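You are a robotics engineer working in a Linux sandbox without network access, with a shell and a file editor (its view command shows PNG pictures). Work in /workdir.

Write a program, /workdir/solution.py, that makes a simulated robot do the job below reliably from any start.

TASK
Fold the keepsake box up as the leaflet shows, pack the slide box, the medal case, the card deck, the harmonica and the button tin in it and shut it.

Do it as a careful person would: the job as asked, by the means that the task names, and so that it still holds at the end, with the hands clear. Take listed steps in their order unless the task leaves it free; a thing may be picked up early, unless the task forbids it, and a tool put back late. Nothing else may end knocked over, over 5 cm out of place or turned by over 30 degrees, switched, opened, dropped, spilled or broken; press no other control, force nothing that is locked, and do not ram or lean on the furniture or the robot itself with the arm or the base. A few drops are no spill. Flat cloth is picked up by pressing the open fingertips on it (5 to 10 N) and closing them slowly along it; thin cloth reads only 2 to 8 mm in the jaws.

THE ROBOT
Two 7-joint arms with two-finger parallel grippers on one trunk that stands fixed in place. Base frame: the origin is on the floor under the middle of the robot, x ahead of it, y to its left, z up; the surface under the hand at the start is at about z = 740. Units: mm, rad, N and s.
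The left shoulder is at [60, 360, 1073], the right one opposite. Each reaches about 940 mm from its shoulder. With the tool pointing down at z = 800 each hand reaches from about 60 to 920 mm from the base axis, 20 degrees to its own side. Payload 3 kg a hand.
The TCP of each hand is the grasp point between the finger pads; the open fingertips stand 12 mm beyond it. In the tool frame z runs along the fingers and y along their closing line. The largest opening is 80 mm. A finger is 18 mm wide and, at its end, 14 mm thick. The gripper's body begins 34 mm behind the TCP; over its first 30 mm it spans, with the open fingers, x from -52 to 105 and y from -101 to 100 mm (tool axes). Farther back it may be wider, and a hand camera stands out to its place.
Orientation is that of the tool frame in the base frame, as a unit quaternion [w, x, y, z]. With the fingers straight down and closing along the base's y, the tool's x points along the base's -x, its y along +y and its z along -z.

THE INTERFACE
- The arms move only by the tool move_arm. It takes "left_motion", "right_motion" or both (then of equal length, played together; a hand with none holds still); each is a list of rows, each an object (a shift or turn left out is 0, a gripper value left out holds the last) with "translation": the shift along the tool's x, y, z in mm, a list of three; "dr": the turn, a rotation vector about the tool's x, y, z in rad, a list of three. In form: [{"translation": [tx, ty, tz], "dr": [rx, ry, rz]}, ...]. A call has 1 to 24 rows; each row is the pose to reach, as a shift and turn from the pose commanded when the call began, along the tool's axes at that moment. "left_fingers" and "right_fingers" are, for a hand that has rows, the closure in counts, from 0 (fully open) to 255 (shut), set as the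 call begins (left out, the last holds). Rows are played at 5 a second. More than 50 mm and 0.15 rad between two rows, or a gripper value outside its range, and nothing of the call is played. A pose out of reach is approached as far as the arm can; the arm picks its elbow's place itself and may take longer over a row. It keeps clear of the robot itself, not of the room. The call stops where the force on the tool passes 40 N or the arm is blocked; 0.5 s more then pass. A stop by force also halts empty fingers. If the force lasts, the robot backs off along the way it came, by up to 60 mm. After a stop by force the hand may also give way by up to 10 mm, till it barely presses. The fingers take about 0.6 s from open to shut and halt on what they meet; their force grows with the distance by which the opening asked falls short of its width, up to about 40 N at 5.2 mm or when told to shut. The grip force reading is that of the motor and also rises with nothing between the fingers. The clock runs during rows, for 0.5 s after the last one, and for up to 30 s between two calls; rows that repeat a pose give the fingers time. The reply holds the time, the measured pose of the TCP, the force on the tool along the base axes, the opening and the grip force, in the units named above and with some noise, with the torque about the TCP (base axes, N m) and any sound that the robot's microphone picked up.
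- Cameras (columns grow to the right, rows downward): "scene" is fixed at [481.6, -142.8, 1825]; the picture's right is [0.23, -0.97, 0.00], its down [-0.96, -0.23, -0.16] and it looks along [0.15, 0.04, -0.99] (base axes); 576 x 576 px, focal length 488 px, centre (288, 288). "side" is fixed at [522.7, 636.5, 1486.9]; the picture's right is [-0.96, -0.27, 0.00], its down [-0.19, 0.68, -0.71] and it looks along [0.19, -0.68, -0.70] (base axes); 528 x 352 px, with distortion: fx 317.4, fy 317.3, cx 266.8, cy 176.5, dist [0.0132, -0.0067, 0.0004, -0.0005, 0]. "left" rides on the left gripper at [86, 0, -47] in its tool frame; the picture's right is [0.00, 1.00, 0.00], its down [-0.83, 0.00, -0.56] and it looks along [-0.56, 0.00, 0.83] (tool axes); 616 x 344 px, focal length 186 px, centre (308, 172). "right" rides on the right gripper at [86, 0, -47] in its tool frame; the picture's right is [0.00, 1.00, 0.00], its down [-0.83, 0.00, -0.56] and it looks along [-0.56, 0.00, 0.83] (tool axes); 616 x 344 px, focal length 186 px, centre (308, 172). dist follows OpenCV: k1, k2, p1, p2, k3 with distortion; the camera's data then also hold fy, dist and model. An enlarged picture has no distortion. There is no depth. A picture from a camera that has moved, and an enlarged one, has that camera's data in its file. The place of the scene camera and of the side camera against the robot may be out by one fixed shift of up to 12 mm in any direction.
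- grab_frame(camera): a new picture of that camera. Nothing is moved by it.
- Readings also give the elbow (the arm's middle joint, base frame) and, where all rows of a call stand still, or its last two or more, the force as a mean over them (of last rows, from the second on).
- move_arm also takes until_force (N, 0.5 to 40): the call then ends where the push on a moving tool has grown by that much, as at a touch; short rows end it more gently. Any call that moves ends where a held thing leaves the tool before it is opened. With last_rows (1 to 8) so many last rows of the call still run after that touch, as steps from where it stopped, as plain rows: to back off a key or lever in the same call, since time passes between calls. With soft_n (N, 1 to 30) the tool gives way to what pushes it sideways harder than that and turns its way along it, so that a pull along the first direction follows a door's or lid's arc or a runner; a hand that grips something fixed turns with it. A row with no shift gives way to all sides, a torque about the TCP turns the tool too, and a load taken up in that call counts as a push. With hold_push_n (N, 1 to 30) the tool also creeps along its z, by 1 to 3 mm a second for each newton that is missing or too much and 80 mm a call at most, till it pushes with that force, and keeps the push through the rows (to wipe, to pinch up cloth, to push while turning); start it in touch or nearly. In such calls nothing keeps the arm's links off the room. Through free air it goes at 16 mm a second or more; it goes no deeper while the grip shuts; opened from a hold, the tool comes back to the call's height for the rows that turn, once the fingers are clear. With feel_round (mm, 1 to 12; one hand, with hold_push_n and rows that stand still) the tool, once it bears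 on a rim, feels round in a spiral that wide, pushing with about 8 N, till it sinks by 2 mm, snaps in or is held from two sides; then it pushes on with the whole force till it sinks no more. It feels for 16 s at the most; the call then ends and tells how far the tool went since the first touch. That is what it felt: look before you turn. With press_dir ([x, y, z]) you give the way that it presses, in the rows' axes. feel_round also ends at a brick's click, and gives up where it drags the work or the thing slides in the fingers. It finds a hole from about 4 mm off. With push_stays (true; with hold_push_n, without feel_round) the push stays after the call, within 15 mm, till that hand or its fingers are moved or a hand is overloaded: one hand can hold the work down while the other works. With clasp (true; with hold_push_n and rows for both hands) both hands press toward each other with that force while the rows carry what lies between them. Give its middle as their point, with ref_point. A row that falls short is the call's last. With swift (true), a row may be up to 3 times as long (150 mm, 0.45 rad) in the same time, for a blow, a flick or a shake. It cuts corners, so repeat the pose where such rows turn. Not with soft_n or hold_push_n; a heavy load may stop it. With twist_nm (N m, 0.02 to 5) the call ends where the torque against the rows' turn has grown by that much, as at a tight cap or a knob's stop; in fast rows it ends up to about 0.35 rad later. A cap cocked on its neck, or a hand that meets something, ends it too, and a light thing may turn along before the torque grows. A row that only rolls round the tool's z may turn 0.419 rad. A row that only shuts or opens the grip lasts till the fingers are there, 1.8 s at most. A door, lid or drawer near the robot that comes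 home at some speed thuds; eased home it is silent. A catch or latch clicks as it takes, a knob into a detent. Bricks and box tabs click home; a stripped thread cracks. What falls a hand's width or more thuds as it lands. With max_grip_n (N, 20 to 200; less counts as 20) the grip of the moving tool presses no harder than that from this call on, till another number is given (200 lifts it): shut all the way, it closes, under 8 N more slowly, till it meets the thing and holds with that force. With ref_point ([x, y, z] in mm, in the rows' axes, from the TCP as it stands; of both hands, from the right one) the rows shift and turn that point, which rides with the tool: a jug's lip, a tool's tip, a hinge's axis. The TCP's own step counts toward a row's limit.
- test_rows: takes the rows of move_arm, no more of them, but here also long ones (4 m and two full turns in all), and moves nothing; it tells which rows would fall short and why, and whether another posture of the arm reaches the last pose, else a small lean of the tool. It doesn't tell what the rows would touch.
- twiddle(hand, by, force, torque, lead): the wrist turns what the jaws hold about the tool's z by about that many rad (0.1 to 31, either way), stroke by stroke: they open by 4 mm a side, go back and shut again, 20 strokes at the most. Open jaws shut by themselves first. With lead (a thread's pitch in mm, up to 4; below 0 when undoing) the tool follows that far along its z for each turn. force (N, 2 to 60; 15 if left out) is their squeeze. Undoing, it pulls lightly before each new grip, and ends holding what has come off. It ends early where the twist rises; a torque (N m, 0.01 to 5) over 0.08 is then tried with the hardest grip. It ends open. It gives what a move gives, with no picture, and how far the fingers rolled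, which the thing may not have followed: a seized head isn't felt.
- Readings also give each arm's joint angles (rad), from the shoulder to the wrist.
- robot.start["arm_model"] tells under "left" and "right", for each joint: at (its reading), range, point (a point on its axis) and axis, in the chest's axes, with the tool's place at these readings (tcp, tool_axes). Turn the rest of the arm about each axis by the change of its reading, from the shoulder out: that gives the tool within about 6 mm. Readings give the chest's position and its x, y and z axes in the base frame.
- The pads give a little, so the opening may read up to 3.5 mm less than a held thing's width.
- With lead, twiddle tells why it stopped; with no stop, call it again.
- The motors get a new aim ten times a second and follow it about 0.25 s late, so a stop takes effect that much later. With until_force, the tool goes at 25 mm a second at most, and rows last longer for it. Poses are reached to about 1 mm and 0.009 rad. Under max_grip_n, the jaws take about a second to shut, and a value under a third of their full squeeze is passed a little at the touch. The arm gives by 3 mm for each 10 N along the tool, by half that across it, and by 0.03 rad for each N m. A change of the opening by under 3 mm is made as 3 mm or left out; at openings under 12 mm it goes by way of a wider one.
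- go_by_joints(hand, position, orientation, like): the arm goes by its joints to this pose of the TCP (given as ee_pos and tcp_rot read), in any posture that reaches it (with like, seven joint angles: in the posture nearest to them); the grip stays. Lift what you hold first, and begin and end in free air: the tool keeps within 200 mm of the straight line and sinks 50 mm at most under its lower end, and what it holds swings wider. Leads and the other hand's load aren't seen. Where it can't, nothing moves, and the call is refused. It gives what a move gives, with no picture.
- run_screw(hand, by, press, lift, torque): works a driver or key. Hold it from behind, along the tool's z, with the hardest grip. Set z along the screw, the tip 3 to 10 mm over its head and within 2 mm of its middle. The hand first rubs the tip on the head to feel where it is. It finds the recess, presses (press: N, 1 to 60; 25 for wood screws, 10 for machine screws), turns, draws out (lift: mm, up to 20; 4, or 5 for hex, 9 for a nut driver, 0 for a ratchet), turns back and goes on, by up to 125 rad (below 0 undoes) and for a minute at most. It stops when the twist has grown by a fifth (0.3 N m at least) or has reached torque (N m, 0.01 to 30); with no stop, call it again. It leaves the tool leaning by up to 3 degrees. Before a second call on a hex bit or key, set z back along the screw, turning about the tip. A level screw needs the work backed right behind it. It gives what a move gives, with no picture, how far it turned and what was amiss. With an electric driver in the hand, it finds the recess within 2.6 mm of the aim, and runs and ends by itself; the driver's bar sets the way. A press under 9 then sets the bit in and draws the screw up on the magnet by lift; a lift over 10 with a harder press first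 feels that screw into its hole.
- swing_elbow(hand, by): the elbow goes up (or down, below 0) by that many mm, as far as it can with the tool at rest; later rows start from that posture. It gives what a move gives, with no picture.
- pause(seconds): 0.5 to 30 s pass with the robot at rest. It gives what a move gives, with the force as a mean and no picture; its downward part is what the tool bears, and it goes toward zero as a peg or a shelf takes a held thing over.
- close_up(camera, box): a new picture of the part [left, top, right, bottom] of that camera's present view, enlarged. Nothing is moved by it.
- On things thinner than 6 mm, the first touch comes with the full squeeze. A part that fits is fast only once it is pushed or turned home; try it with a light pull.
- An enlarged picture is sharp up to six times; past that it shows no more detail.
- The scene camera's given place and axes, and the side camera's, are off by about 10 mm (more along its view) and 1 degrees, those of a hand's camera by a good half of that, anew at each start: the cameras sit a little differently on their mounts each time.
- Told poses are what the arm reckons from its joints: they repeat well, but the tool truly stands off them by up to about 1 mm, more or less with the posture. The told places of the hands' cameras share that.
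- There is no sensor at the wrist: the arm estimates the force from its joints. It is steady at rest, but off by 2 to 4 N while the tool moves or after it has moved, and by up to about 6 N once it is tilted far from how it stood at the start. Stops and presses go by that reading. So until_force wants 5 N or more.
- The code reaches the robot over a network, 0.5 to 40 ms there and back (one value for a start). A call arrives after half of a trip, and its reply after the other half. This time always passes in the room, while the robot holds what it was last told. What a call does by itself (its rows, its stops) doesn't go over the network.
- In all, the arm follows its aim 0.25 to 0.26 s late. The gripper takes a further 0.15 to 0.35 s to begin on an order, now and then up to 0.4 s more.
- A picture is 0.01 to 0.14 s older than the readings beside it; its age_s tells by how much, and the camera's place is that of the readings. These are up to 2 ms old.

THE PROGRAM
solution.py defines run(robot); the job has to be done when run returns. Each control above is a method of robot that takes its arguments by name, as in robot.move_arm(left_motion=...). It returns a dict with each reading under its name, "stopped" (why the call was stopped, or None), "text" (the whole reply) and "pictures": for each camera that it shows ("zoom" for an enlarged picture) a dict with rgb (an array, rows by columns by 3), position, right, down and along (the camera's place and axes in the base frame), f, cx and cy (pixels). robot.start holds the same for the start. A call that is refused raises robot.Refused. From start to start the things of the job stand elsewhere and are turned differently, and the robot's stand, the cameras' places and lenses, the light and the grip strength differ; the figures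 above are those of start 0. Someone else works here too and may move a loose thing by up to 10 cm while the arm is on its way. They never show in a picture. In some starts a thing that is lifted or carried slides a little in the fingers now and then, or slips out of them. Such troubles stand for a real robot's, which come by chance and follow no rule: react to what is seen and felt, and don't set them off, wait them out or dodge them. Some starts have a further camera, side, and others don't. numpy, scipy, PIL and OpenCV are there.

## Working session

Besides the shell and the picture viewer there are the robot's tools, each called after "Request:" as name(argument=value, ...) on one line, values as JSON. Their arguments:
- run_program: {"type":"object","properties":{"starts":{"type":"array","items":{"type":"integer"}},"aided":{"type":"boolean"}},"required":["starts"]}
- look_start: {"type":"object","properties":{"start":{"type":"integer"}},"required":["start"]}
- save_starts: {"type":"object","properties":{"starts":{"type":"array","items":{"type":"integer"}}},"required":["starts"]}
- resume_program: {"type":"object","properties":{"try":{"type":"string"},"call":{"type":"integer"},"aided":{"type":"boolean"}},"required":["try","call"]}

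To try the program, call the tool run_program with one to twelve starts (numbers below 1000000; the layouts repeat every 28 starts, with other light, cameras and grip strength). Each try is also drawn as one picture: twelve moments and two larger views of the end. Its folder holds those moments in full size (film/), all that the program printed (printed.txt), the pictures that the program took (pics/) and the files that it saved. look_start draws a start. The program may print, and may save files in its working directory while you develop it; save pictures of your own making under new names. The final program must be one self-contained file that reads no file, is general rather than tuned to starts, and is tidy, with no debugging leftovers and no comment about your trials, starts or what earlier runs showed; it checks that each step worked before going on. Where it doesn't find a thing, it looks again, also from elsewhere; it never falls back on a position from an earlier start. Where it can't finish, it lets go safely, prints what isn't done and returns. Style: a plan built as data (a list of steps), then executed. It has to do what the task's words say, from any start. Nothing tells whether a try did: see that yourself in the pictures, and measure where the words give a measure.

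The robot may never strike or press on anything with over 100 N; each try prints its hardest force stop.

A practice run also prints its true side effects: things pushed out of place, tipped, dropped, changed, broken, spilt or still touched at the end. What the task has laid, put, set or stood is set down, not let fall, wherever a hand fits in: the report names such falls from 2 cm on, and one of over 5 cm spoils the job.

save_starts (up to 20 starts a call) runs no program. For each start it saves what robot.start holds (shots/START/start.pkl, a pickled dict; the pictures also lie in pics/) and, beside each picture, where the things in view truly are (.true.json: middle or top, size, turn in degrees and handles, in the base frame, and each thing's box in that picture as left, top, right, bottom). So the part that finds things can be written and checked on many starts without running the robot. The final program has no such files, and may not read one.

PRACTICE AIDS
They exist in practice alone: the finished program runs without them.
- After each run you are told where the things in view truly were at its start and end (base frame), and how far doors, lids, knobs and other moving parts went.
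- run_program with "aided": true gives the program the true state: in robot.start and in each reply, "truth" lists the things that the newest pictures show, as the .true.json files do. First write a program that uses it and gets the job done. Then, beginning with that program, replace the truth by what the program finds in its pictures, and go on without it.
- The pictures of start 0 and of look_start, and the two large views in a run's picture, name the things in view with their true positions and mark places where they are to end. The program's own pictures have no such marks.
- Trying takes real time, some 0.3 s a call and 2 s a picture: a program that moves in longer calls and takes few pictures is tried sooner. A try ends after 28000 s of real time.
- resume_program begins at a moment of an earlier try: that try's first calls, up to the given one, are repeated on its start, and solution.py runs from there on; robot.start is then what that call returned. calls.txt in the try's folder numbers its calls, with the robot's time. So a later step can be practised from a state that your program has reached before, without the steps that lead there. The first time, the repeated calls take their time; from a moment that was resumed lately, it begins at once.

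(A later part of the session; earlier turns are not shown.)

```bash
cd /workdir; cat src/f_job.py
```

```text
# ----------------------------------------------------------------------------------- the job

GOOD_FIT = 0.6      # this share of the blank's silhouette has to fit the picture
GRID = np.stack(np.meshgrid(np.arange(380.0, 1000, 5), np.arange(-760.0, 760, 5), indexing='ij'), axis=-1)


def near(place, radius):
    """A test of whether a spot lies within radius of place, in plan."""
    return lambda spot: np.linalg.norm(spot - place[:2]) < radius


class Bench:
    """Seeing what lies on the table, and moving it about."""

    def __init__(self, robot):
        self.arms = Arms(robot)
        self.cameras = {hand: Camera() for hand in HANDS}
        self.gain = {}                  # of each gripper, in N for each mm that it falls short
        self.blank = Blank()
        self.work = Blank()             # where the blank is to lie while it is folded
        self.bare = np.zeros(GRID.shape[:2], bool)
        self.edge = None                # the x of the table's front edge
        self.places = {}                # of the keepsakes: x, y and yaw
        self.packed = set()
        self.held = None                # the hand and the keepsake in it
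        self.holder = None              # the hand that presses the blank down

    def view(self, hand, of_load=False):
        picture = self.arms.picture(hand)
        load = ()
        if self.held and self.held[0] == hand and not of_load:
            load = (THINGS[self.held[1]].body((0, 0, 0), -TABLE - 9 - TIP, 8) - [0, 0, 4]) * [1, 1, -1]
        return View(picture, self.cameras[hand], self.arms.flip, self.arms.pose(hand), self.arms.gap(hand), load)

    def overviews(self, x=500.0, y=250.0, height=320.0):
        for hand in HANDS:
            self.arms.travel(hand, (np.array([x, y * SIDE[hand], TABLE + height]), DOWN), gap=0)
        return [self.view(hand) for hand in HANDS]

    # ---- the blank

    def find_blank(self):
        for spot in ((500, 250, 320), (580, 300, 290), (450, 220, 340)):
            state, share = search_blank(self.overviews(*spot), self.blank.state)
            if share > 0.2:
                break
        else:
            raise GiveUp('the blank is not to be seen')
        if abs(state[2]) > 90 and not self.places:
            self.arms.mirror()
            self.cameras = {hand: self.cameras[OTHER[hand]] for hand in HANDS}
            state[1:3] = -state[1], wrap(180 - state[2])
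        self.blank.state = state

    def tune_camera(self, hand):
        """Work out how the hand's camera sits, from high and low looks at the flat blank, and how hard it grips."""
        camera = self.cameras[hand]
        for _ in range(3):
            self.arms.take_turn(hand)
            views, squeezes = [], []
            for yaw, x, y, height in ((0, -20, -110, 230), (75, 0, -90, 150), (90, -90, -30, 85), (0, -50, 110, 110),
                                      (-75, 0, 100, 150), (-90, -90, -30, 85)):
                spot = self.blank.point(x, 70 + (100 + y) * SIDE[hand], height)
                self.arms.travel(hand, (self.within_reach(hand, spot), rz(yaw * SIDE[hand]) @ DOWN), gap=0, height=85)
                views.append(self.view(hand))
                squeezes.append(self.arms.read(hand, 'finger_force'))
            self.gain[hand] = float(np.clip(np.median(squeezes) / 8.2, 2, 5))
            state, _ = coarse_pose(views, self.blank.state, 16, 3)
            for view in views:
                view.balance(state)
            for _ in range(3):
                state, share = fine_fit(views, state, pose_doubt(), camera)
            if share > 0.8:
                self.blank.state = state
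                return
            camera.mount = np.zeros(6)
            self.find_blank()
        raise GiveUp(f'the pictures of the {hand} camera do not agree')

    def measure(self, views, spans=None):
        """Fit the blank to the views; spans gives the hinges that have moved, each with its possible range."""
        spans = spans or {}
        doubt = pose_doubt(2.5, 0.8) + np.where(self.blank.state != 0, 2.0, 0.0)
        doubt[[INDEX[hinge] for hinge in spans]] = 12.0
        fits = []
        for step in (0, 8, 40):
            state = self.blank.state
            if step:
                state, _ = coarse_pose(views, state, step, 2 if step < 10 else 4)
            trials = [state]
            for hinge, span in spans.items():
                trials = [bent for trial in trials
                          for bent in coarse_angles(views, trial, hinge, *span)[:3 if len(trials) == 1 else 1]]
            fits += [(*fine_fit(views, trial, doubt), 0.05 * rank) for rank, trial in enumerate(trials)]
            state, share, _ = max(fits, key=lambda fit: fit[1] - fit[2])
            if share > 0.88:
                break
        if share > GOOD_FIT:
            self.blank.state = state
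        return share > GOOD_FIT

    def look(self, hand, poses, spans=None, gap=None):
        """Measure the blank from the poses that poses() gives for it, and end at the last of them."""
        for attempt in range(5):
            before = self.blank.state.copy()
            views = []
            for point, rotation in poses():
                self.arms.travel(hand, (self.within_reach(hand, point), rotation), gap, height=80)
                views.append(self.view(hand))
            if self.measure(views, spans):
                change = abs(self.blank.state - before)
                if max(change[:2]) < 15 and change[2] < 4:
                    return
            else:
                self.look_again(hand, spans, attempt)
        raise GiveUp('the blank is lost from sight')

    def look_again(self, hand, spans, attempt):
        """Look for the blank from higher up."""
        spot = self.blank.point(-80, 160 if hand == 'left' else 0, max(220, self.blank.height + 40) + 30 * attempt)
        self.arms.travel(hand, (self.within_reach(hand, spot), DOWN))
        views = [self.view(hand)]
        if not self.measure(views, spans):
            state, share = search_blank(views, self.blank.state)
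            if share > 0.3:
                self.blank.state = state

    def hover(self, x, y, height, yaw=0.0):
        """The pose with the fingertips at this point of the blank's frame, pointing down."""
        return tip_pose(self.blank.point(x, y, height), self.blank.axes @ rz(yaw) @ DOWN)

    def choose_work_place(self, margin, nearest, farthest, y):
        """Have the middle of the base margin in from the table's edge, as far as the hands' reach allows."""
        self.work.state[:2] = np.clip(self.edge + margin, nearest, farthest), y

    def make_room(self, *place):
        self.choose_work_place(*place)
        self.clear_way()

    def shift_blank(self, *place):
        self.choose_work_place(*place)
        self.settle(leeway=16)

    def off_place(self):
        """How far the blank is from its work place."""
        return max(np.linalg.norm(self.blank.point(0, y) - self.work.point(0, y)) for y in (-100, 250))

    def drag(self, hand, handle, thickness, leeway):
        """Draw the blank to its work place by a wall; handle() gives the hand's pose astride that wall."""
        arms, blank = self.arms, self.blank
        for _ in range(5):
            if self.off_place() < leeway:
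                return
            self.clear_way()
            arms.take_turn(hand)
            self.look(hand, lambda: [raised(handle(), 80)], gap=36)
            if self.off_place() < leeway or any(self.in_the_way(*item) for item in self.places.items()):
                continue
            p, r = handle()
            arms.move(hand, [(p - 40 * r[:, 2], r)])
            if not arms.touch(hand, (p, r), 9):
                arms.grip(hand, 0, rows=6, max_grip_n=20)
                if abs(arms.gap(hand) - thickness) < 3:
                    blank.state[:3] = self.work.state[:3]
                    arms.move(hand, [handle()], step=12, swing=2)
                arms.grip(hand, 36, max_grip_n=200)
            arms.shift(hand, -40 * arms.aim[hand][1][:, 2])
            self.look(hand, lambda: [raised(handle(), 80)])
        raise GiveUp('the blank cannot be drawn to where the hands reach it')

    def settle(self, leeway=12.0):
        """Bring the blank back to its work place by the near side wall."""
        hand = self.hand_for(self.blank.point(-100, 0))

        def handle():
            crease = Crease(self.blank, 'near side', hand)
            out, height = 38 * unit(crease.angle)
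            return crease.point(out, HALF_CARD + height), crease.tilted(crease.angle - 90)

        self.drag(hand, handle, 3.5, leeway)

    def hold_down(self, hand, y, x=0.0, z=3.0, lean=15, force=25):
        """Keep the blank down at a point with the shut fingers of one hand, which leans away from the other."""
        def pose(height):
            rotation = self.blank.axes @ rx(-lean * SIDE[hand]) @ rz(-90 * SIDE[hand]) @ DOWN
            return tip_pose(self.blank.point(x, y, height), rotation, x=HALF_FINGER)

        self.arms.take_turn(hand)
        self.look(hand, lambda: [pose(115)], gap=0)
        self.arms.move(hand, [pose(z + 12), pose(z + 3)])
        self.holder = hand
        self.arms.bear(hand, self.arms.force(hand) + force * UP)

    def release(self):
        if self.holder:
            hand, self.holder = self.holder, None
            self.arms.rise(hand, 110)

    # ---- the keepsakes

    def survey(self):
        """Find the table's edge, its bare parts and the keepsakes."""
        for spot in ((540, 300, 300), (650, 400, 260), (560, 220, 220)):
            views = self.overviews(*spot)
            for view in views:
                pixels, seen = view.project(np.insert(GRID, 2, TABLE, axis=-1))
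                self.bare |= seen & (view.sample(view.table, pixels) > 0.9)
            self.edge = float(GRID[np.argmax(self.bare.sum(axis=1) > 30), 0, 0])
            for name in THINGS:
                if name not in self.places:
                    self.sight(name, views, self.on_table)
            if len(self.places) == len(THINGS):
                return
        raise GiveUp('not found: ' + ', '.join(name for name in THINGS if name not in self.places))

    def on_table(self, point):
        return self.edge < point[0] < 1050 and abs(point[1]) < 720

    def floor_at(self, point):
        """How high over the table a keepsake lies there."""
        x, y, _ = self.blank.local(np.array([*point[:2], TABLE]))
        under = [THINGS[name].height for name in self.packed
                 if np.linalg.norm(THINGS[name].footprint(self.places[name]) - point[:2], axis=1).min() < 10]
        return 3.0 + max(under, default=0) if abs(x) < 100 and -105 < y < 360 else 0.0

    def sight(self, name, views, allowed, floor=0.0):
        """Note where the views show the keepsake; False if they do not."""
        best = 0.0
        for view in views:
            pose, fit = find_thing(view, name, self.blank.state, self.edge, allowed, floor)
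            if fit > 0.4 and fit - np.linalg.norm(pose[:2] - view.origin[:2]) / 2000 > best:
                best = fit - np.linalg.norm(pose[:2] - view.origin[:2]) / 2000
                self.places[name] = pose
        if best and THINGS[name].is_round:
            spot = self.places[name][:2]
            yaw = max(range(-90, 91, 30), key=lambda yaw: min(self.finger_room(name, [*spot, yaw]), 10) - abs(yaw) / 100)
            self.places[name] = np.append(spot, yaw)
        return best > 0

    def seek(self, name):
        """Look for a keepsake that is not where it was."""
        last = self.places[name]
        hand = self.hand_for(last)
        spots = [(last[0] - 60, np.clip(last[1], -420, 420), 200), (540, 300 * SIDE[hand], 300),
                 (*self.blank.point(-70, 0)[:2], 220), (640, 400 * SIDE[hand], 260), (540, -150 * SIDE[hand], 300)]
        self.arms.take_turn(hand)
        for x, y, height in spots:
            self.arms.travel(hand, (self.within_reach(hand, (max(x, 450), y, TABLE + height), 740), DOWN), gap=0)
            if self.sight(name, [self.view(hand)], self.on_table):
                return
        raise GiveUp(f'the {name} is lost from sight')

    @staticmethod
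    def hand_for(point):
        return 'left' if point[1] > 40 else 'right'

    @staticmethod
    def within_reach(hand, point, most=REACH - 10):
        way = np.array(point[:2]) - SHOULDER[hand][:2]
        return np.append(SHOULDER[hand][:2] + way * min(1.0, most / np.linalg.norm(way)), point[2])

    def room_round(self, points, name):
        """The least distance, in plan, from the points to any standing card or any other keepsake on the same level."""
        card = faces(self.blank.state)[1]
        others = [THINGS[other].footprint(place) for other, place in self.places.items()
                  if other != name and (other not in self.packed or self.floor_at(self.places[name]) < 10)]
        things = np.concatenate([card[card[:, 2] > TABLE + 12, :2], *others])
        return np.linalg.norm(points[:, None] - things, axis=2).min()

    def finger_room(self, name, place):
        """How much the open fingers have to spare beside the keepsake."""
        across = (THINGS[name].width / 2 + 14) * unit(place[2] + 90)
        return self.room_round(place[:2] + np.outer([-1, 1], across), name) - 11

    def in_the_way(self, name, place):
        """Whether the blank, on its way to the work place, or the hands there would meet the keepsake."""
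        if name in self.packed:
            return False
        points = THINGS[name].footprint(place)
        now, goal = self.blank.state[:3], self.work.state[:3]
        gaps = [distance_to_blank(points, now + (goal - now) * part) for part in np.linspace(0, 1, 9)]
        by_handle = np.linalg.norm(points - self.blank.point(-160, 0)[:2], axis=1).min() < 35
        return gaps[-1] < 30 or min(gaps) < min(12, gaps[0] - 3) or by_handle

    def spare_place(self, hand, name):
        """A place on the table for the keepsake that is near, out of the way and not by an end of the table."""
        table = np.zeros(self.bare.shape, np.uint8)
        cv2.drawContours(table, cv2.findContours(np.uint8(self.bare), cv2.RETR_EXTERNAL, cv2.CHAIN_APPROX_NONE)[0], -1, 1, -1)
        low, high = GRID[0, np.flatnonzero(table.sum(axis=0) > 20)[[0, -1]], 1]
        thing = THINGS[name]
        table = cv2.erode(table, np.ones((int(thing.length + 30) // 5 | 1, int(thing.width + 30) // 5 | 1)))
        options = []
        for spot in GRID[::3, ::3][table[::3, ::3] > 0]:
            if not 380 < reach(hand, spot) < 745 or spot[1] * SIDE[hand] > 600:
                continue
            place = np.append(spot, 0.0)
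            points = THINGS[name].footprint(place)
            gap = min(distance_to_blank(points, self.work.state), distance_to_blank(points, self.blank.state) + 15)
            room = self.room_round(points, name) if gap > 36 else 0
            if room > 25:
                by_end = 115 - min(spot[1] - low, high - spot[1])
                cramped = np.maximum(0, [by_end, 60 - gap, 45 - room]) @ [20, 5, 5]
                options.append((np.linalg.norm(spot - self.places[name][:2]) + cramped, place))
        for _, place in sorted(options, key=lambda option: option[0]):
            if not self.in_the_way(name, place):
                return place
        raise GiveUp(f'there is no room to put the {name} aside')

    def clear_way(self):
        """Put aside the keepsakes that lie where the blank is to be folded."""
        for name in THINGS:
            for _ in range(4):
                if not self.in_the_way(name, self.places[name]):
                    break
                hand = self.approach(name)
                place = self.spare_place(hand, name)
                if self.take(hand, name):
                    self.put_down(hand, name, place, clearance=28)

    def grasp_pose(self, hand, name, place, floor):
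        yaw = wrap(place[2], 180)
        if abs(yaw) > 80:
            yaw = wrap(yaw + 90 * SIDE[hand], 180) - 90 * SIDE[hand]
        return tip_pose([place[0], place[1], TABLE + floor + 9], rz(yaw) @ DOWN)

    def approach(self, name):
        """Bring a hand over the keepsake, ready to take it, and return that hand."""
        arms = self.arms
        for attempt in range(10):
            place = self.places[name]
            hand, floor = self.hand_for(place), self.floor_at(place)
            arms.take_turn(hand)
            far = reach(hand, place) > REACH
            if far:
                pose = self.within_reach(hand, (*place[:2], TABLE + 120), 750), rz(heading(place - SHOULDER[hand])) @ DOWN
            else:
                pose = raised(self.grasp_pose(hand, name, place, floor), 90)
            arms.travel(hand, pose, gap=min(80, THINGS[name].width + 18))
            if not self.sight(name, [self.view(hand)], near(place, 130), floor):
                self.seek(name)
                continue
            change, place = self.places[name] - place, self.places[name]
            if far and reach(hand, place) > REACH:
                self.slide(hand, name, self.nearer_spot(hand, name))
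            elif not far and np.linalg.norm(change[:2]) < 15 and abs(wrap(change[2], 180)) < 10:
                if self.finger_room(name, place) > 0 or attempt > 5:
                    return hand
                self.slide(hand, name, self.freer_spot(name))
        raise GiveUp(f'the {name} cannot be reached')

    def nearer_spot(self, hand, name):
        """Where a keepsake can be slid to, so that the hand reaches it."""
        place = self.places[name]

        def option(swerve):
            ways = place[:2] - np.outer(np.arange(5, 260, 5), unit(heading(place - SHOULDER[hand]) + swerve))
            path = ways[:np.argmax([reach(hand, way) < REACH - 25 for way in ways]) + 1]
            room = min(self.room_round(path, name), distance_to_blank(path, self.blank.state) + 30)
            return min(room, THINGS[name].radius + 30) - abs(swerve) / 10, path[-1]

        return max(map(option, range(-45, 46, 15)), key=lambda option: option[0])[1]

    def freer_spot(self, name):
        """Where a keepsake can be slid to, so that the fingers fit beside it."""
        def merit(shift):
            place = self.places[name] + [*shift, 0]
            room = min(self.finger_room(name, place), self.room_round(THINGS[name].footprint(place), name), 12)
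            return room - np.linalg.norm(shift) / 20 - 50 * (place[0] < self.edge + 40)

        shifts = [length * unit(angle) for length in (14, 28) for angle in range(0, 360, 30)]
        return self.places[name][:2] + max(shifts, key=merit)

    def slide(self, hand, name, end):
        """Slide a keepsake to end with a fingertip on its top."""
        arms, place = self.arms, self.places[name]
        lean = np.clip((reach(hand, place) - 770) / 3.3, 8, 35)
        rotation = rz(heading(place - SHOULDER[hand])) @ ry(-lean) @ DOWN
        pose = tip_pose([*place[:2], TABLE + self.floor_at(place) + THINGS[name].height], rotation, x=HALF_FINGER)
        arms.move(hand, [(pose[0] + 80 * UP + 30 * arms.inward(hand), rotation), raised(pose, 40), raised(pose, 15),
                         raised(pose, 3)], gap=0)
        arms.bear(hand, arms.force(hand) + 12 * UP, steps=5)
        arms.shift(hand, np.append(end - place[:2], 0), step=8)
        arms.rise(hand, 60)
        self.places[name] = np.append(end, place[2])

    def holds(self, hand, name):
        return any(abs(self.arms.gap(hand) - stance.width + 1) < 5 for stance in THINGS[name].stances)

    def is_centred(self, hand, name):
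        """Whether the hand's camera shows that the keepsake is held by its middle."""
        view = self.view(hand, of_load=True)
        position = self.arms.pose(hand)[0]
        pose, fit = find_thing(view, name, self.blank.state, self.edge, near(position, 90), position[2] - TABLE - TIP - 9)
        return fit > 0.4 and near(position, 12)(pose[:2])

    def take(self, hand, name):
        """Grip the keepsake that the hand hovers over; False if that failed."""
        arms, place = self.arms, self.places[name]
        pose = self.grasp_pose(hand, name, place, self.floor_at(place))
        if abs(wrap(heading(pose[1][:, 0]) - heading(arms.aim[hand][1][:, 0]))) > 90:
            pose = pose[0], rz(180) @ pose[1]
        arms.move(hand, [raised(pose, 50), raised(pose, 22)])
        if arms.touch(hand, pose, 9):
            arms.shift(hand, 3 * UP)
        arms.grip(hand, 0, rows=6, max_grip_n=20)
        if self.holds(hand, name):
            self.held = hand, name
            return True
        arms.grip(hand, min(80, arms.gap(hand) + 15), max_grip_n=200)
        arms.rise(hand, 70)
        return False

    def lower(self, hand, name, pose):
        """Set the held keepsake down at pose and let go; False if it came to rest on something else."""
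        arms = self.arms
        arms.touch(hand, raised(pose, -1), 7)
        if arms.pose(hand)[0][2] > pose[0][2] + 12:
            arms.shift(hand, 8 * UP)
            return False
        arms.grip(hand, arms.gap(hand) + 7.5, max_grip_n=200)
        self.held = None
        arms.move(hand, [raised(pose, 25), raised(pose, 100)], step=25)
        return True

    def put_down(self, hand, name, place, clearance):
        """Carry the held keepsake to a place on the table."""
        floor = self.floor_at(place)
        pose = self.grasp_pose(hand, name, place, floor)
        self.arms.travel(hand, raised(pose, clearance), height=clearance + 9 + TIP)
        if not self.holds(hand, name):
            self.held = None
            self.seek(name)
        elif self.lower(hand, name, pose):
            self.places[name] = place
            if not self.sight(name, [self.view(hand)], near(place, 100), floor):
                self.seek(name)
        else:
            raise Stopped(f'the {name} does not come down on the table')
```

```bash
cd /workdir; cat dev/mock.py; cat dev/mk.py; diff src/g_fold.py src_097/g_fold.py
```

```text
"""dry run: python3 dev/mock.py START EDGE -> catches crashes, reach limits and arm-arm nearness"""
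import sys; sys.path.insert(0,'/workdir/dev')
import kin,json,pickle,glob,numpy as np
G={}
exec(''.join(open(f).read() for f in sorted(glob.glob('/workdir/src/[a-z]_*.py'))),G); globals().update({k:v for k,v in G.items() if not k.startswith('__')})
def dry(start,edge):
    tr={t['name']:t for t in json.load(open(f'/workdir/shots/{start}/pics/000_scene.true.json'))['things']}
    S=pickle.load(open(f'/workdir/shots/{start}/start.pkl','rb'))
    W={'step':'','worst':{}}
    def note(kind,val,info):
        k=(W['step'],kind)
        if k not in W['worst'] or val>W['worst'][k][0]: W['worst'][k]=(val,info)
    class Robot:
        class Refused(Exception): pass
        def __init__(s):
            s.start=S; s.r={k:v for k,v in S.items() if k not in('pictures','arm_model')}; s.q={h:np.array(S[h+'_joint angles']) for h in HANDS}; s.n=0; s.t=0
        def swing_elbow(s,hand,by): return dict(s.r)
        def pause(s,seconds): s.t+=seconds; return dict(s.r)
        def go_by_joints(s,hand,position,orientation,like):
            s.q[hand]=np.array(like); s.r[hand+'_ee_pos']=np.array(position); s.r[hand+'_tcp_rot']=orientation; s.r[hand+'_joint angles']=s.q[hand]; s.t+=3; return dict(s.r)
        def move_arm(s,**k):
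            h='left' if 'left_motion' in k else 'right'; rows=k[h+'_motion']; assert 1<=len(rows)<=24
            w,x,y,z=s.r[h+'_tcp_rot']; R=Rotation.from_quat([x,y,z,w]).as_matrix(); p=np.array(s.r[h+'_ee_pos']); last=(p,R)
            s.t+=len(rows)*.2+.5
            for row in rows:
                P=p+R@row['translation']; Q=R@Rotation.from_rotvec(row['dr']).as_matrix()
                if np.linalg.norm(P-last[0])>50 or Rotation.from_matrix(last[1].T@Q).magnitude()>.15: note('LONG ROW',1,(np.linalg.norm(P-last[0]),Rotation.from_matrix(last[1].T@Q).magnitude()))
                if np.linalg.norm(P-last[0])>2 or abs(last[1]-Q).max()>.02:
                    s.q[h],e,m=kin.ARM[h].ik(P,Q,s.q[h],it=16)
                    if e>3: s.q[h],e,m=kin.ARM[h].ik(P,Q,s.q[h],it=60)
                    if e>3: note('reach '+h,e,P.round().tolist())
                    c=kin.clearance(s.q['left'],s.q['right'])[0]
                    if c<60: note('near',-c,P.round().tolist())
                last=P,Q
            s.r[h+'_joint angles']=s.q[h]; s.r[h+'_ee_pos']=P; x,y,z,w=Rotation.from_matrix(Q).as_quat(); s.r[h+'_tcp_rot']=[w,x,y,z]
            if h+'_fingers' in k: s.r[h+'_finger_gap']=W.get('width',0) if k.get('max_grip_n')==20 else 80*(1-k[h+'_fingers']/255)
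            s.r['heard']='click, click' if W['step'].startswith('roll') else ''
            return dict(s.r)
    robot=Robot(); job=Job(robot); b=tr['keepsake box']; m=abs(b['yaw'])>90
    job.view=lambda hand:None
    job.measure=lambda views,spans=None:True
    job.sight=lambda *a,**k:True
    job.gain={h:3 for h in HANDS}; job.edge=edge
    job.blank.state[:3]=b['centre'][0],b['centre'][1],b['yaw']
    if m: job.arms.mirror(); job.blank.state[1:3]=-b['centre'][1],wrap(180-b['yaw'])
    job.places={n:np.array([*tr[n]['centre'][:2],tr[n]['yaw']])*([1,-1,-1] if m else 1) for n in THINGS}
    job.bare=(GRID[...,0]>edge)&(GRID[...,0]<960)&(abs(GRID[...,1])<620)&~((GRID[...,0]>edge+370)&(abs(GRID[...,1])<200))
    G['search_blank']=lambda views,state:(state,1); G['coarse_pose']=lambda v,s,*a:(s,1); G['fine_fit']=lambda v,s,*a:(s,1)
    class V:
        def balance(s,st): pass
    job.view=lambda hand:V()
    job.is_centred=lambda h,n:True
    def wrapm(cls,name,pre=None,post=None):
        f=ORIG.setdefault((cls,name),getattr(cls,name))
        def g(self,*a,**k):
            if pre: pre(self,*a,**k)
            r=f(self,*a,**k)
            if post: post(self,*a,**k)
            return r
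        setattr(cls,name,g)
    def setang(v): job.blank[W['panel']]=v
    wrapm(Job,'raise_panel',lambda s,n,*a:W.update(panel=n))
    wrapm(Pinch,'climb',post=lambda s,*a:setang(job.blank[W['panel']]+18))
    wrapm(Pinch,'sweep',post=lambda s,g,*a:setang(min(g*SET,74 if job.blank[W['panel']]<45 and 'wing' not in W['panel'] else 99)))
    wrapm(Job,'press_over',post=lambda s,h,c,*a:job.blank.__setitem__('near side' if c.out[0]<0 else 'far side',93))
    wrapm(Job,'take',lambda s,h,n:W.update(width=THINGS[n].width-1),lambda s,h,n:print('   take',n,h,s.places[n].round()) if W['step'][:4]!='pack' else None)
    wrapm(Job,'drag',lambda s,k,h,t,l:W.update(width=t,t=t))
    wrapm(Job,'clear_way',post=lambda s:W.update(width=W.get('t',3)))
    for n in('raise_front','take_flap'): wrapm(Job,n,lambda s,*a,**k:W.update(width=3))
    for title,action,*a in PLAN:
        W['step']=title
        if title=='find the blank': continue
        if title=='find the keepsakes': continue
        try: carry_out(job,getattr(Job,action.__name__),a)
        except GiveUp as e: print('GIVEUP',title,e); break
    print(start,'edge',edge,'time',round(robot.t))
    for k,v in W['worst'].items(): print('  ',k,round(v[0]),v[1])
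ORIG={}
for a in sys.argv[1:]:
    s,e=a.split(':'); dry(int(s),float(e))
"""mk.py [until=TITLE] [cheat=1] [resume=RUN:STEPNO] [from=TITLE] [extra=file] -> solution.py with the dev wrapper"""
import sys,glob,pickle,base64,py_compile
a=dict(x.split('=',1) for x in sys.argv[1:])
src=''.join(open(f).read() for f in sorted(glob.glob('/workdir/src/[a-z]_*.py')))
def records(d):
    out=[]
    with open(d+'/rec.pkl','rb') as f:
        while True:
            try: out.append(pickle.load(f))
            except EOFError: return out
res=''
if 'resume' in a:
    rs=[]
    for part in a['resume'].split(','):
        run,step=part.split(':')
        d=(glob.glob(f'/workdir/runs/{run}') or glob.glob(f'/workdir/runs/{run}*'))[0]
        rec=records(d)
        r=[r for r in rec if r['kind']=='step' and r['number']==int(step)][0]
        print('resume',d.split('/')[-1],'call',r['n'],r['title'])
        rs.append(r)
    res=base64.b64encode(pickle.dumps(rs)).decode()
head=f"\n\nUNTIL={a.get('until','')!r}\nCHEAT={int(a.get('cheat',0))}\nFROM={a.get('from','')!r}\nRESUME={res!r}\n"
head+=open('/workdir/dev/trace.py').read()
extra=open('/workdir/dev/'+a['extra']).read() if 'extra' in a else ''
open(a.get('out','/workdir/solution.py'),'w').write(src+head+open('/workdir/dev/wrap.py').read()+extra)
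py_compile.compile(a.get('out','/workdir/solution.py'),doraise=True)
288,300c288,289
<     def on_flap(self, back, lid, lean, pull=0.0, out=0.0):
<         """The pose of a hand that holds the flap, at these angles of the back wall, the lid and the hand."""
<         y, z = self.lid_point(back, lid, 203.5 + pull) + (30 + out) * unit(90 + lean)
<         return self.blank.point(-30, y, z), self.blank.axes @ rx(lean) @ ry(-15) @ DOWN
< 
<     def take_flap(self, hand):
<         """Grip the flap, and return the angles at which it is held."""
<         back, lid = self.blank['back wall'], self.blank['lid']
<         angles = back, lid, min(55, back + lid + self.blank['flap'] - 75)
<         self.arms.move(hand, [self.on_flap(*angles, out=70), self.on_flap(*angles)])
<         self.arms.grip(hand, 0, rows=6, max_grip_n=20)
<         self.check_flap(hand)
<         return angles
---
>     def swing_lid(self, hand, goal, pull=0.0):
>         """Take the flap and swing it to goal: the angles of the back wall, the lid and the hand.
302,313c291,295
<     def check_flap(self, hand):
<         if not 1 < self.arms.gap(hand) < 7:
<             raise Stopped('the flap is not in the fingers')
< 
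<     def swing_lid(self, hand, first, last, pull=0.0):
<         """Swing the held flap from the first angles to the last, on an arc that is wider than the lid's by pull."""
<         self.blank['back wall'] = 28        # where it springs back to, should the hand have to let go
<         for stretch in np.split(np.linspace(0, 1, 31)[1:], 10):
<             way = [first + np.subtract(last, first) * [part, min(1, 3.5 * part), part] for part in stretch]
<             self.arms.move(hand, [self.on_flap(*angles, pull) for angles in way], step=14)
<             self.arms.tuck_elbow(hand)
<             self.check_flap(hand)
---
>         The arc is wider than the lid's by pull. Returns the hand's pose for any part of the way.
>         """
>         arms, blank = self.arms, self.blank
>         first = np.array([blank['back wall'], blank['lid'], 0.0])
>         first[2] = min(55, first.sum() + blank['flap'] - 75)
315,316c297,311
<     def fold_back_wall(self):
<         """Fold the back wall up and, since it does not stay up by itself, lay it open again for the packing.
---
>         def pose(part, out=0.0):
>             back, lid, lean = first + (goal - first) * [part, min(1, 3.5 * part), part]
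>             y, z = self.lid_point(back, lid, 203.5 + pull * min(1, 30 * part)) + (30 + out) * unit(90 + lean)
>             return blank.point(-30, y, z), blank.axes @ rx(lean) @ ry(-15) @ DOWN
> 
>         arms.move(hand, [pose(0, 70), pose(0)])
>         arms.grip(hand, 0, rows=6, max_grip_n=20)
>         if 1 < arms.gap(hand) < 7:
>             blank['back wall'] = 28
>             for stretch in np.split(np.linspace(0, 1, 31)[1:], 3):
>                 arms.move(hand, [pose(part) for part in stretch], step=14)
>                 arms.tuck_elbow(hand)
>         if not 1 < arms.gap(hand) < 7:
>             raise Stopped('the flap is not in the fingers')
>         return pose
318,319c313,314
<         The box is held down and the lid kept taut, so that the wall's crease gives and not the lid's.
<         """
---
>     def crease_back_wall(self):
>         """Bend the back wall up, with the box held down and the lid taut, so that the lid's crease stays stiff."""
321,333c316,331
<         upright, flat = (91, 0, 38), (0.5, 0, -17)
<         self.look_at_lid('left')
<         self.hold_down('right', -103.2, z=54, lean=25, force=22)
<         self.look('left', lambda: [self.hover(-70, 330, blank.height + 75)], gap=50)
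<         self.swing_lid('left', self.take_flap('left'), upright, pull=4)
<         arms.pause(4)
<         self.swing_lid('left', upright, flat, pull=2)
<         arms.pause(4)
<         arms.grip('left', 50, max_grip_n=200)
<         arms.move('left', [self.on_flap(*flat, out=70)])
<         blank['back wall'] = 2
<         self.release()
<         self.look_at_lid('left')
---
>         for _ in range(3):
>             self.look_at_lid('left')
>             if blank['back wall'] + blank['lid'] > 12:
>                 return
>             blank['back wall'] = blank['lid'] = 0
>             deck = self.places['card deck']
>             x, y, _ = blank.local(np.append(deck[:2], TABLE))
>             self.hold_down('right', y - 10, x, self.floor_at(deck), lean=8, force=22)
>             self.look('left', lambda: [self.hover(-70, 330, 130)], gap=50)
>             pose = self.swing_lid('left', (75, 0, 22), pull=4)
>             arms.pause(4)
>             arms.move('left', [pose(part) for part in np.linspace(0.9, 0.4, 6)], step=14)
>             arms.grip('left', 50, max_grip_n=200)
>             arms.move('left', [pose(0.4, 70)])
>             self.release()
>         raise GiveUp('the back wall does not stay up')
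348,349c346
<         upright = 88, 8, 50
<         self.swing_lid('right', self.take_flap('right'), upright)
---
>         pose = self.swing_lid('right', (88, 8, 50))
356c353
<         arms.move('right', [self.on_flap(*upright, out=55)], gap=80)
---
>         arms.move('right', [pose(1, 55)], gap=80)
462d458
<     ('fold the back wall up and open it again', Job.fold_back_wall),
463a460
>     ('crease the back wall', Job.crease_back_wall),
```

```bash
cd /workdir; cat dev/kin.py; cat dev/wrap.py; ls runs | tail -30
```

```text
import numpy as np,pickle
from scipy.spatial.transform import Rotation as Rot
np.set_printoptions(precision=2,suppress=True,linewidth=160)
def rz(a): return Rot.from_euler('z',a,degrees=True).as_matrix()
def rv(axis,a):
    axis=np.array(axis,float); return Rot.from_rotvec(axis/np.linalg.norm(axis)*np.radians(a)).as_matrix()
DOWN=np.diag([-1.,1.,-1.])
M=pickle.load(open('/workdir/shots/0/start.pkl','rb'))['arm_model']
def rod(a,t):
    K=np.array([[0,-a[2],a[1]],[a[2],0,-a[0]],[-a[1],a[0],0]]); return np.eye(3)+np.sin(t)*K+(1-np.cos(t))*K@K
class Arm:
    def __init__(s,h):
        m=M[h]; s.q0=np.array(m['at']); s.lim=np.array(m['range']); s.pt=np.array(m['point'])+[0,0,1073]; s.ax=np.array(m['axis']); s.ax/=np.linalg.norm(s.ax,axis=1)[:,None]
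        s.tcp=np.array(m['tcp'])+[0,0,1073]; s.T=np.array(m['tool_axes']).T; s.h=h
    def fk(s,q):
        R=np.eye(3);t=np.zeros(3);P=[];A=[]
        for i in range(7):
            P.append(R@s.pt[i]+t);A.append(R@s.ax[i])
            Ri=rod(s.ax[i],q[i]-s.q0[i]); t=t+R@(s.pt[i]-Ri@s.pt[i]); R=R@Ri
        return R@s.tcp+t,R@s.T,np.array(P),np.array(A)
    def ik(s,p,R,q,it=60,null=0.15):
        q=np.array(q,float); mid=s.lim.mean(1); half=(s.lim[:,1]-s.lim[:,0])/2
        for k in range(it):
            t,T,P,A=s.fk(q)
            e=np.r_[(p-t)/300,Rot.from_matrix(R@T.T).as_rotvec()]
            J=np.vstack([np.cross(A,t-P).T/300,A.T])
            Ji=J.T@np.linalg.inv(J@J.T+1e-3*np.eye(6))
            g=-((q-mid)/half)**5*(null if k<it-12 else 0)*3
            dq=Ji@e+(np.eye(7)-Ji@J)@g
            dq*=min(1,0.4/max(abs(dq).max(),1e-9))
            q=np.clip(q+dq,s.lim[:,0],s.lim[:,1])
        t,T,P,A=s.fk(q)
        err=np.linalg.norm(p-t)+300*Rot.from_matrix(R@T.T).magnitude()
        return q,err,np.minimum(q-s.lim[:,0],s.lim[:,1]-q)
    def spheres(s,q):
        t,T,P,A=s.fk(q); S=[]
        def cap(a,b,r):
            for u in np.linspace(0,1,max(2,int(np.linalg.norm(b-a)/30))): S.append(np.r_[a+(b-a)*u,r])
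        cap(P[1],P[2],65);cap(P[3]-A[3]*50,P[3]+A[3]*50,65)
        e=P[4]-A[4]*np.sign(A[4]@(P[4]-P[3]))*384
        cap(e,P[4],62); cap(P[5]-A[5]*70,P[5]+A[5]*70,55)
        cap(t-T[:,2]*260,t-T[:,2]*130,52)
        for z in (-55,-75): cap(t+T@[0,-75,z],t+T@[0,75,z],30)
        cap(t+T@[90,0,-50],t+T@[20,0,-95],20);cap(t+T@[-38,0,-55],t+T@[-38,0,-85],18)
        return np.array(S)
ARM={h:Arm(h) for h in ('left','right')}
def clearance(ql,qr):
    a=ARM['left'].spheres(ql);b=ARM['right'].spheres(qr)
    D=np.linalg.norm(a[:,None,:3]-b[None,:,:3],axis=2)-a[:,None,3]-b[None,:,3]
    i,j=np.unravel_index(D.argmin(),D.shape); return D.min(),a[i,:3],b[j,:3]
if __name__=='__main__':
    for h,q,p in (('left',[0.634, 0.73, 0.12, 1.51, -0.103, 0.906, 0.979],[591.4, -115.5, 875.8]),('right',[-0.159, 1.326, 0.935, 0.766, -0.929, 1.346, 0.248],[839.1, -197.5, 856.7])):
        print(ARM[h].fk(q)[0],p)
    print(clearance([0.634, 0.73, 0.12, 1.51, -0.103, 0.906, 0.979],[-0.159, 1.326, 0.935, 0.766, -0.929, 1.346, 0.248]))
    A=ARM['right']
    # min joint margin (deg) for right arm, tilt about y (outward +) and tilt about x (lean to the right +)
    for y in (-250,-100,50):
      for x in (470,620,780):
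        print('pos',x,y)
        for tx in (0,25,45):
            row=[]
            for ty in (-60,-45,-30,-15,0,15,30,45,60):
                R=rv([1,0,0],tx)@rv([0,1,0],-ty)@DOWN
                q,e,m=A.ik(np.array([x,y,760.]),R,A.q0)
                row.append('  x ' if e>3 else f'{np.degrees(m[:6].min()):3.0f}{"abcdefg"[m[:6].argmin()]}')
            print('  lean',tx,' '.join(row))


# ======================================================================= development wrapper
import pickle, time, base64, traceback
np.set_printoptions(precision=1, suppress=True, linewidth=200)
_LOG = open('log.txt', 'w')
_REC = open('rec.pkl', 'wb')
_G = {}
_ABBR = {'front wall': 'FW', 'wall top': 'WT', 'inner wall': 'IW', 'back wall': 'BW', 'lid': 'LID', 'flap': 'FL',
         'near side': 'NS', 'far side': 'FS', 'near front ear': 'nfe', 'far front ear': 'ffe', 'near back ear': 'nbe',
         'far back ear': 'fbe', 'near wing': 'NW', 'far wing': 'FWg'}


def _log(*a):
    p = _G['proxy']
    print(f"#{p.n} {p.t:.0f}s", *a, file=_LOG, flush=True)


def _rec(**k):
    pickle.dump(dict(k, n=_G['proxy'].n), _REC); _REC.flush()


class _Proxy:
    def __init__(s, robot, n):
        s.r, s.n, s.start, s.Refused, s.fresh, s.t = robot, n, robot.start, robot.Refused, {}, robot.start['time_s']
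        s.take(robot.start); s.last = robot.start

    def take(s, r):
        s.t = r.get('time_s', s.t)
        if r.get('truth'):
            s.fresh = {t['name']: t for t in r['truth']}

    def __getattr__(s, name):
        f = getattr(s.r, name)

        def call(**kw):
            s.n += 1
            try:
                r = f(**kw)
            except s.Refused as e:
                _log('REFUSED', name, e); raise
            s.take(r)
            extra = {k: v for k, v in r.items() if k not in s.start and k not in ('truth', 'text') and not any(w in k for w in ('allow', 'mean force', 'taken', 'stops so far', 'stopped in', 'still pressing'))}
            if name == 'move_arm':
                h = 'left' if 'left_motion' in kw else 'right'
                _rec(kind='move', hand=h, t=s.t, pos=r[h + '_ee_pos'], rot=r[h + '_tcp_rot'], F=r[h + '_contact_force'], gap=r[h + '_finger_gap'],
                     gf=r[h + '_finger_force'], q={x: r[x + '_joint angles'] for x in HANDS}, truth=_tstr(), stopped=r['stopped'],
                     opts={k: v for k, v in kw.items() if 'motion' not in k}, rows=len(kw[h + '_motion']))
            if name == 'swing_elbow':
                _log('  elbow', kw['hand'], s.last.get(kw['hand'] + '_elbow'), '->', r[kw['hand'] + '_elbow'])
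            if name != 'grab_frame':
                s.last = r
            if name in ('go_by_joints', 'swing_elbow'):
                h = kw['hand']
                _rec(kind='move', hand=h, t=s.t, pos=r[h + '_ee_pos'], rot=r[h + '_tcp_rot'], F=r[h + '_contact_force'], gap=r[h + '_finger_gap'],
                     gf=r[h + '_finger_force'], q={x: r[x + '_joint angles'] for x in HANDS}, truth=_tstr(), stopped=r['stopped'], opts={'joints': 1}, rows=0)
            if r.get('stopped'):
                _log('  STOP', name, r['stopped'][:95], '|', _tstr())
            if extra:
                _log('  extra', str(extra)[:260])
            return r
        return call


def _mirrored():
    return 'job' in _G and _G['job'].arms.flip[1, 1] < 0


def _true():
    f = _G['proxy'].fresh
    st = np.full(3 + len(HINGES), np.nan)
    m = _mirrored()
    if 'keepsake box' in f:
        t = f['keepsake box']
        st[:3] = t['centre'][0], t['centre'][1], t['yaw']
        if m:
            st[1:3] = -st[1], wrap(180 - st[2])
    for h in HINGES:
        n = h.replace('near', 'right' if m else 'left').replace('far', 'left' if m else 'right').replace('wing', 'lid wing').replace('flap', 'lid flap')
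        if 'keepsake box ' + n in f:
            st[INDEX[h]] = f['keepsake box ' + n]['now']
    return st


def _true_thing(name):
    t = _G['proxy'].fresh.get(name)
    if not t:
        return np.full(3, np.nan)
    return np.array([t['centre'][0], t['centre'][1], t['yaw']]) * ([1, -1, -1] if _mirrored() else 1)


def _tstr():
    t = _true()
    tilt = _G['proxy'].fresh.get('keepsake box', {}).get('tilt', 0)
    return f"T {t[0]:.0f} {t[1]:.0f} {t[2]:.0f} " + (f'tilt{tilt} ' if tilt else '') + ' '.join(f'{_ABBR[h]}={t[INDEX[h]]:.0f}' for h in HINGES if abs(t[INDEX[h]]) > 0.9)


def _cmp(state):
    t = _true()
    e = state - t
    return (f"at {state[0]:.0f} {state[1]:.0f} {state[2]:.1f} err {e[0]:.1f} {e[1]:.1f} {wrap(e[2]):.1f} | " +
            ' '.join(f'{_ABBR[h]}={state[INDEX[h]]:.0f}/{t[INDEX[h]]:.0f}' for h in HINGES if abs(t[INDEX[h]]) > 0.9 or abs(state[INDEX[h]]) > 0.9))


def _hook(cls, name, before=None, after=None):
    f = getattr(cls, name)

    def g(self, *a, **k):
        ctx = before(self, *a, **k) if before else None
        r = f(self, *a, **k)
        if after:
            x = after(self, ctx, r, *a, **k)
            if x is not None:
                return x
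        return r
    setattr(cls, name, g)


def _view_after(self, ctx, r, picture, camera, flip, tool, gap, load=()):
    self.n = _G['proxy'].n
    _rec(kind='view', picture={k: v for k, v in picture.items() if k != 'rgb'}, mount=camera.mount.copy(), cast=camera.cast.copy(), flip=flip, tool=tool,
         gap=gap, load=load, true=_true(), things={n: _true_thing(n) for n in THINGS})


_hook(View, '__init__', after=_view_after)
_fine = fine_fit


def fine_fit(*a, **k):
    r = _fine(*a, **k)
    _G.setdefault('shares', []).append(round(r[1], 2))
    return r


def _measure_before(self, views, spans=None):
    _G['shares'] = []
    return self.blank.state.copy(), time.process_time()


def _measure_after(self, ctx, ok, views, spans=None):
    _rec(kind='measure', views=[v.n for v in views], prior=ctx[0], spans=spans, state=self.blank.state.copy(), ok=ok, true=_true(), shares=_G['shares'])
    _log('  measure', 'ok' if ok else 'FAILED', _G['shares'], f'{time.process_time() - ctx[1]:.1f}s', _cmp(self.blank.state))
    if CHEAT:
        t = _true()
        e = abs(self.blank.state - t)
        bad = e > np.r_[4, 6, 2, np.full(len(HINGES), 9)]
        if bad.any() or not ok:
            _log('  CHEAT', [(['x', 'y', 'yaw'] + HINGES)[i] for i in np.flatnonzero(bad)])
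            self.blank.state = np.where(bad, t, self.blank.state)
            return True


_hook(Bench, 'measure', _measure_before, _measure_after)


def _sight_after(self, ctx, ok, name, views, allowed, floor=0.0):
    t = _true_thing(name)
    p = self.places.get(name, np.full(3, np.nan))
    _rec(kind='sight', views=[v.n for v in views], name=name, floor=floor, place=p, ok=ok, true=t, state=self.blank.state.copy(), before=ctx)
    _log('  sight', name, 'ok' if ok else 'FAILED', p, 'err', np.r_[p[:2] - t[:2], wrap(p[2] - t[2], 180)], _G.get('fits'))


def _sight_before(self, name, *a, **k):
    _G['fits'] = []
    return self.places.get(name)


_hook(Bench, 'sight', _sight_before, _sight_after)
_find = find_thing


def find_thing(*a, **k):
    r = _find(*a, **k)
    _G.setdefault('fits', []).append(round(r[1], 2))
    return r


def _clear(*a, **k):
    _G['shares'] = []


_hook(Bench, 'find_blank', _clear, lambda self, c, r: _log('  found', _G['shares'], _cmp(self.blank.state)))
_hook(Bench, 'tune_camera', _clear, lambda self, c, r, hand: _log('  tuned', hand, _G['shares'], _cmp(self.blank.state), 'mount', self.cameras[hand].mount.round(2).tolist(), 'cast', self.cameras[hand].cast.round(2).tolist(), 'gain', round(self.gain[hand], 2)))
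_hook(Bench, 'survey', None, lambda self, c, r: _log('  edge', self.edge, 'work', self.work.state[:3]))


def _trace(cls, name):
    def brief(a):
        return [np.round(x, 1).tolist() if isinstance(x, (np.ndarray, float)) else x for x in a if isinstance(x, (str, int, float, np.ndarray))]
    _hook(cls, name, lambda self, *a, **k: _log(' >', name, *brief(a)), lambda self, c, r, *a, **k: _log(' <', name, *brief([r]), _tstr()))


for _c, _names in TRACE(globals()):
    for _n in _names.split():
        _trace(_c, _n)


def _save(job, number):
    d = {k: v for k, v in job.__dict__.items() if k not in ('arms', 'cameras', 'blank', 'work')}
    _rec(kind='step', number=number, title=PLAN[number][0], job=d, blank=job.blank.state, work=job.work.state, cams={h: c.__dict__ for h, c in job.cameras.items()},
         arms={k: v for k, v in job.arms.__dict__.items() if k not in ('robot', 'reply')})


_carry = carry_out


def run(robot):
    saved = pickle.loads(base64.b64decode(RESUME)) if RESUME and robot.start['time_s'] > 1 else None
    if saved:
        def _far(s):
            a = s['arms']
            return sum(np.linalg.norm(a['flip'] @ a['aim'][h][0] - robot.start[a['name'][h] + '_ee_pos']) for h in HANDS)
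        saved = min(saved, key=_far)
    proxy = _G['proxy'] = _Proxy(robot, saved['n'] if saved else 0)
    job = _G['job'] = Job(proxy)
    first = 0
    if saved:
        job.__dict__.update(saved['job']); job.arms.__dict__.update(saved['arms'])
        job.blank.state, job.work.state = saved['blank'], saved['work']
        for h in HANDS:
            job.cameras[h].__dict__.update(saved['cams'][h])
        titles = [s[0] for s in PLAN]
        first = titles.index(FROM or saved['title'])
    t0 = time.time()
    for number, (title, action, *arguments) in enumerate(PLAN):
        if number < first:
            continue
        _save(job, number)
        if UNTIL and title.startswith(UNTIL):
            print('until', title, f'call {proxy.n} t {proxy.t:.0f} real {time.time() - t0:.0f}'); return
        _log('STEP', number, title, f'(real {time.time() - t0:.0f})')
        try:
            _carry(job, getattr(Job, action.__name__), arguments)
        except (GiveUp, robot.Refused) as why:
            _log('GAVE UP', why)
            print('GAVE UP', title, why, f'call {proxy.n} t {proxy.t:.0f}')
            job.let_go()
            return
        except Exception:
            _log('CRASH', traceback.format_exc())
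            print('CRASH', title, traceback.format_exc()[-400:])
            return
    _log('DONE', _tstr())
    print('DONE', f'call {proxy.n} t {proxy.t:.0f} real {time.time() - t0:.0f}')
088_start9
089_start12
090_start0
090_start1
090_start2
090_start3
090_start4
090_start40
090_start6
090_start7
090_start8
090_start9
091_start9
092_start9
093_start9
094_start9
095_start9
096_start9
097_start0
097_start1
097_start10
097_start11
097_start13
097_start3
097_start32
097_start33
097_start34
097_start36
097_start40
097_start9
```

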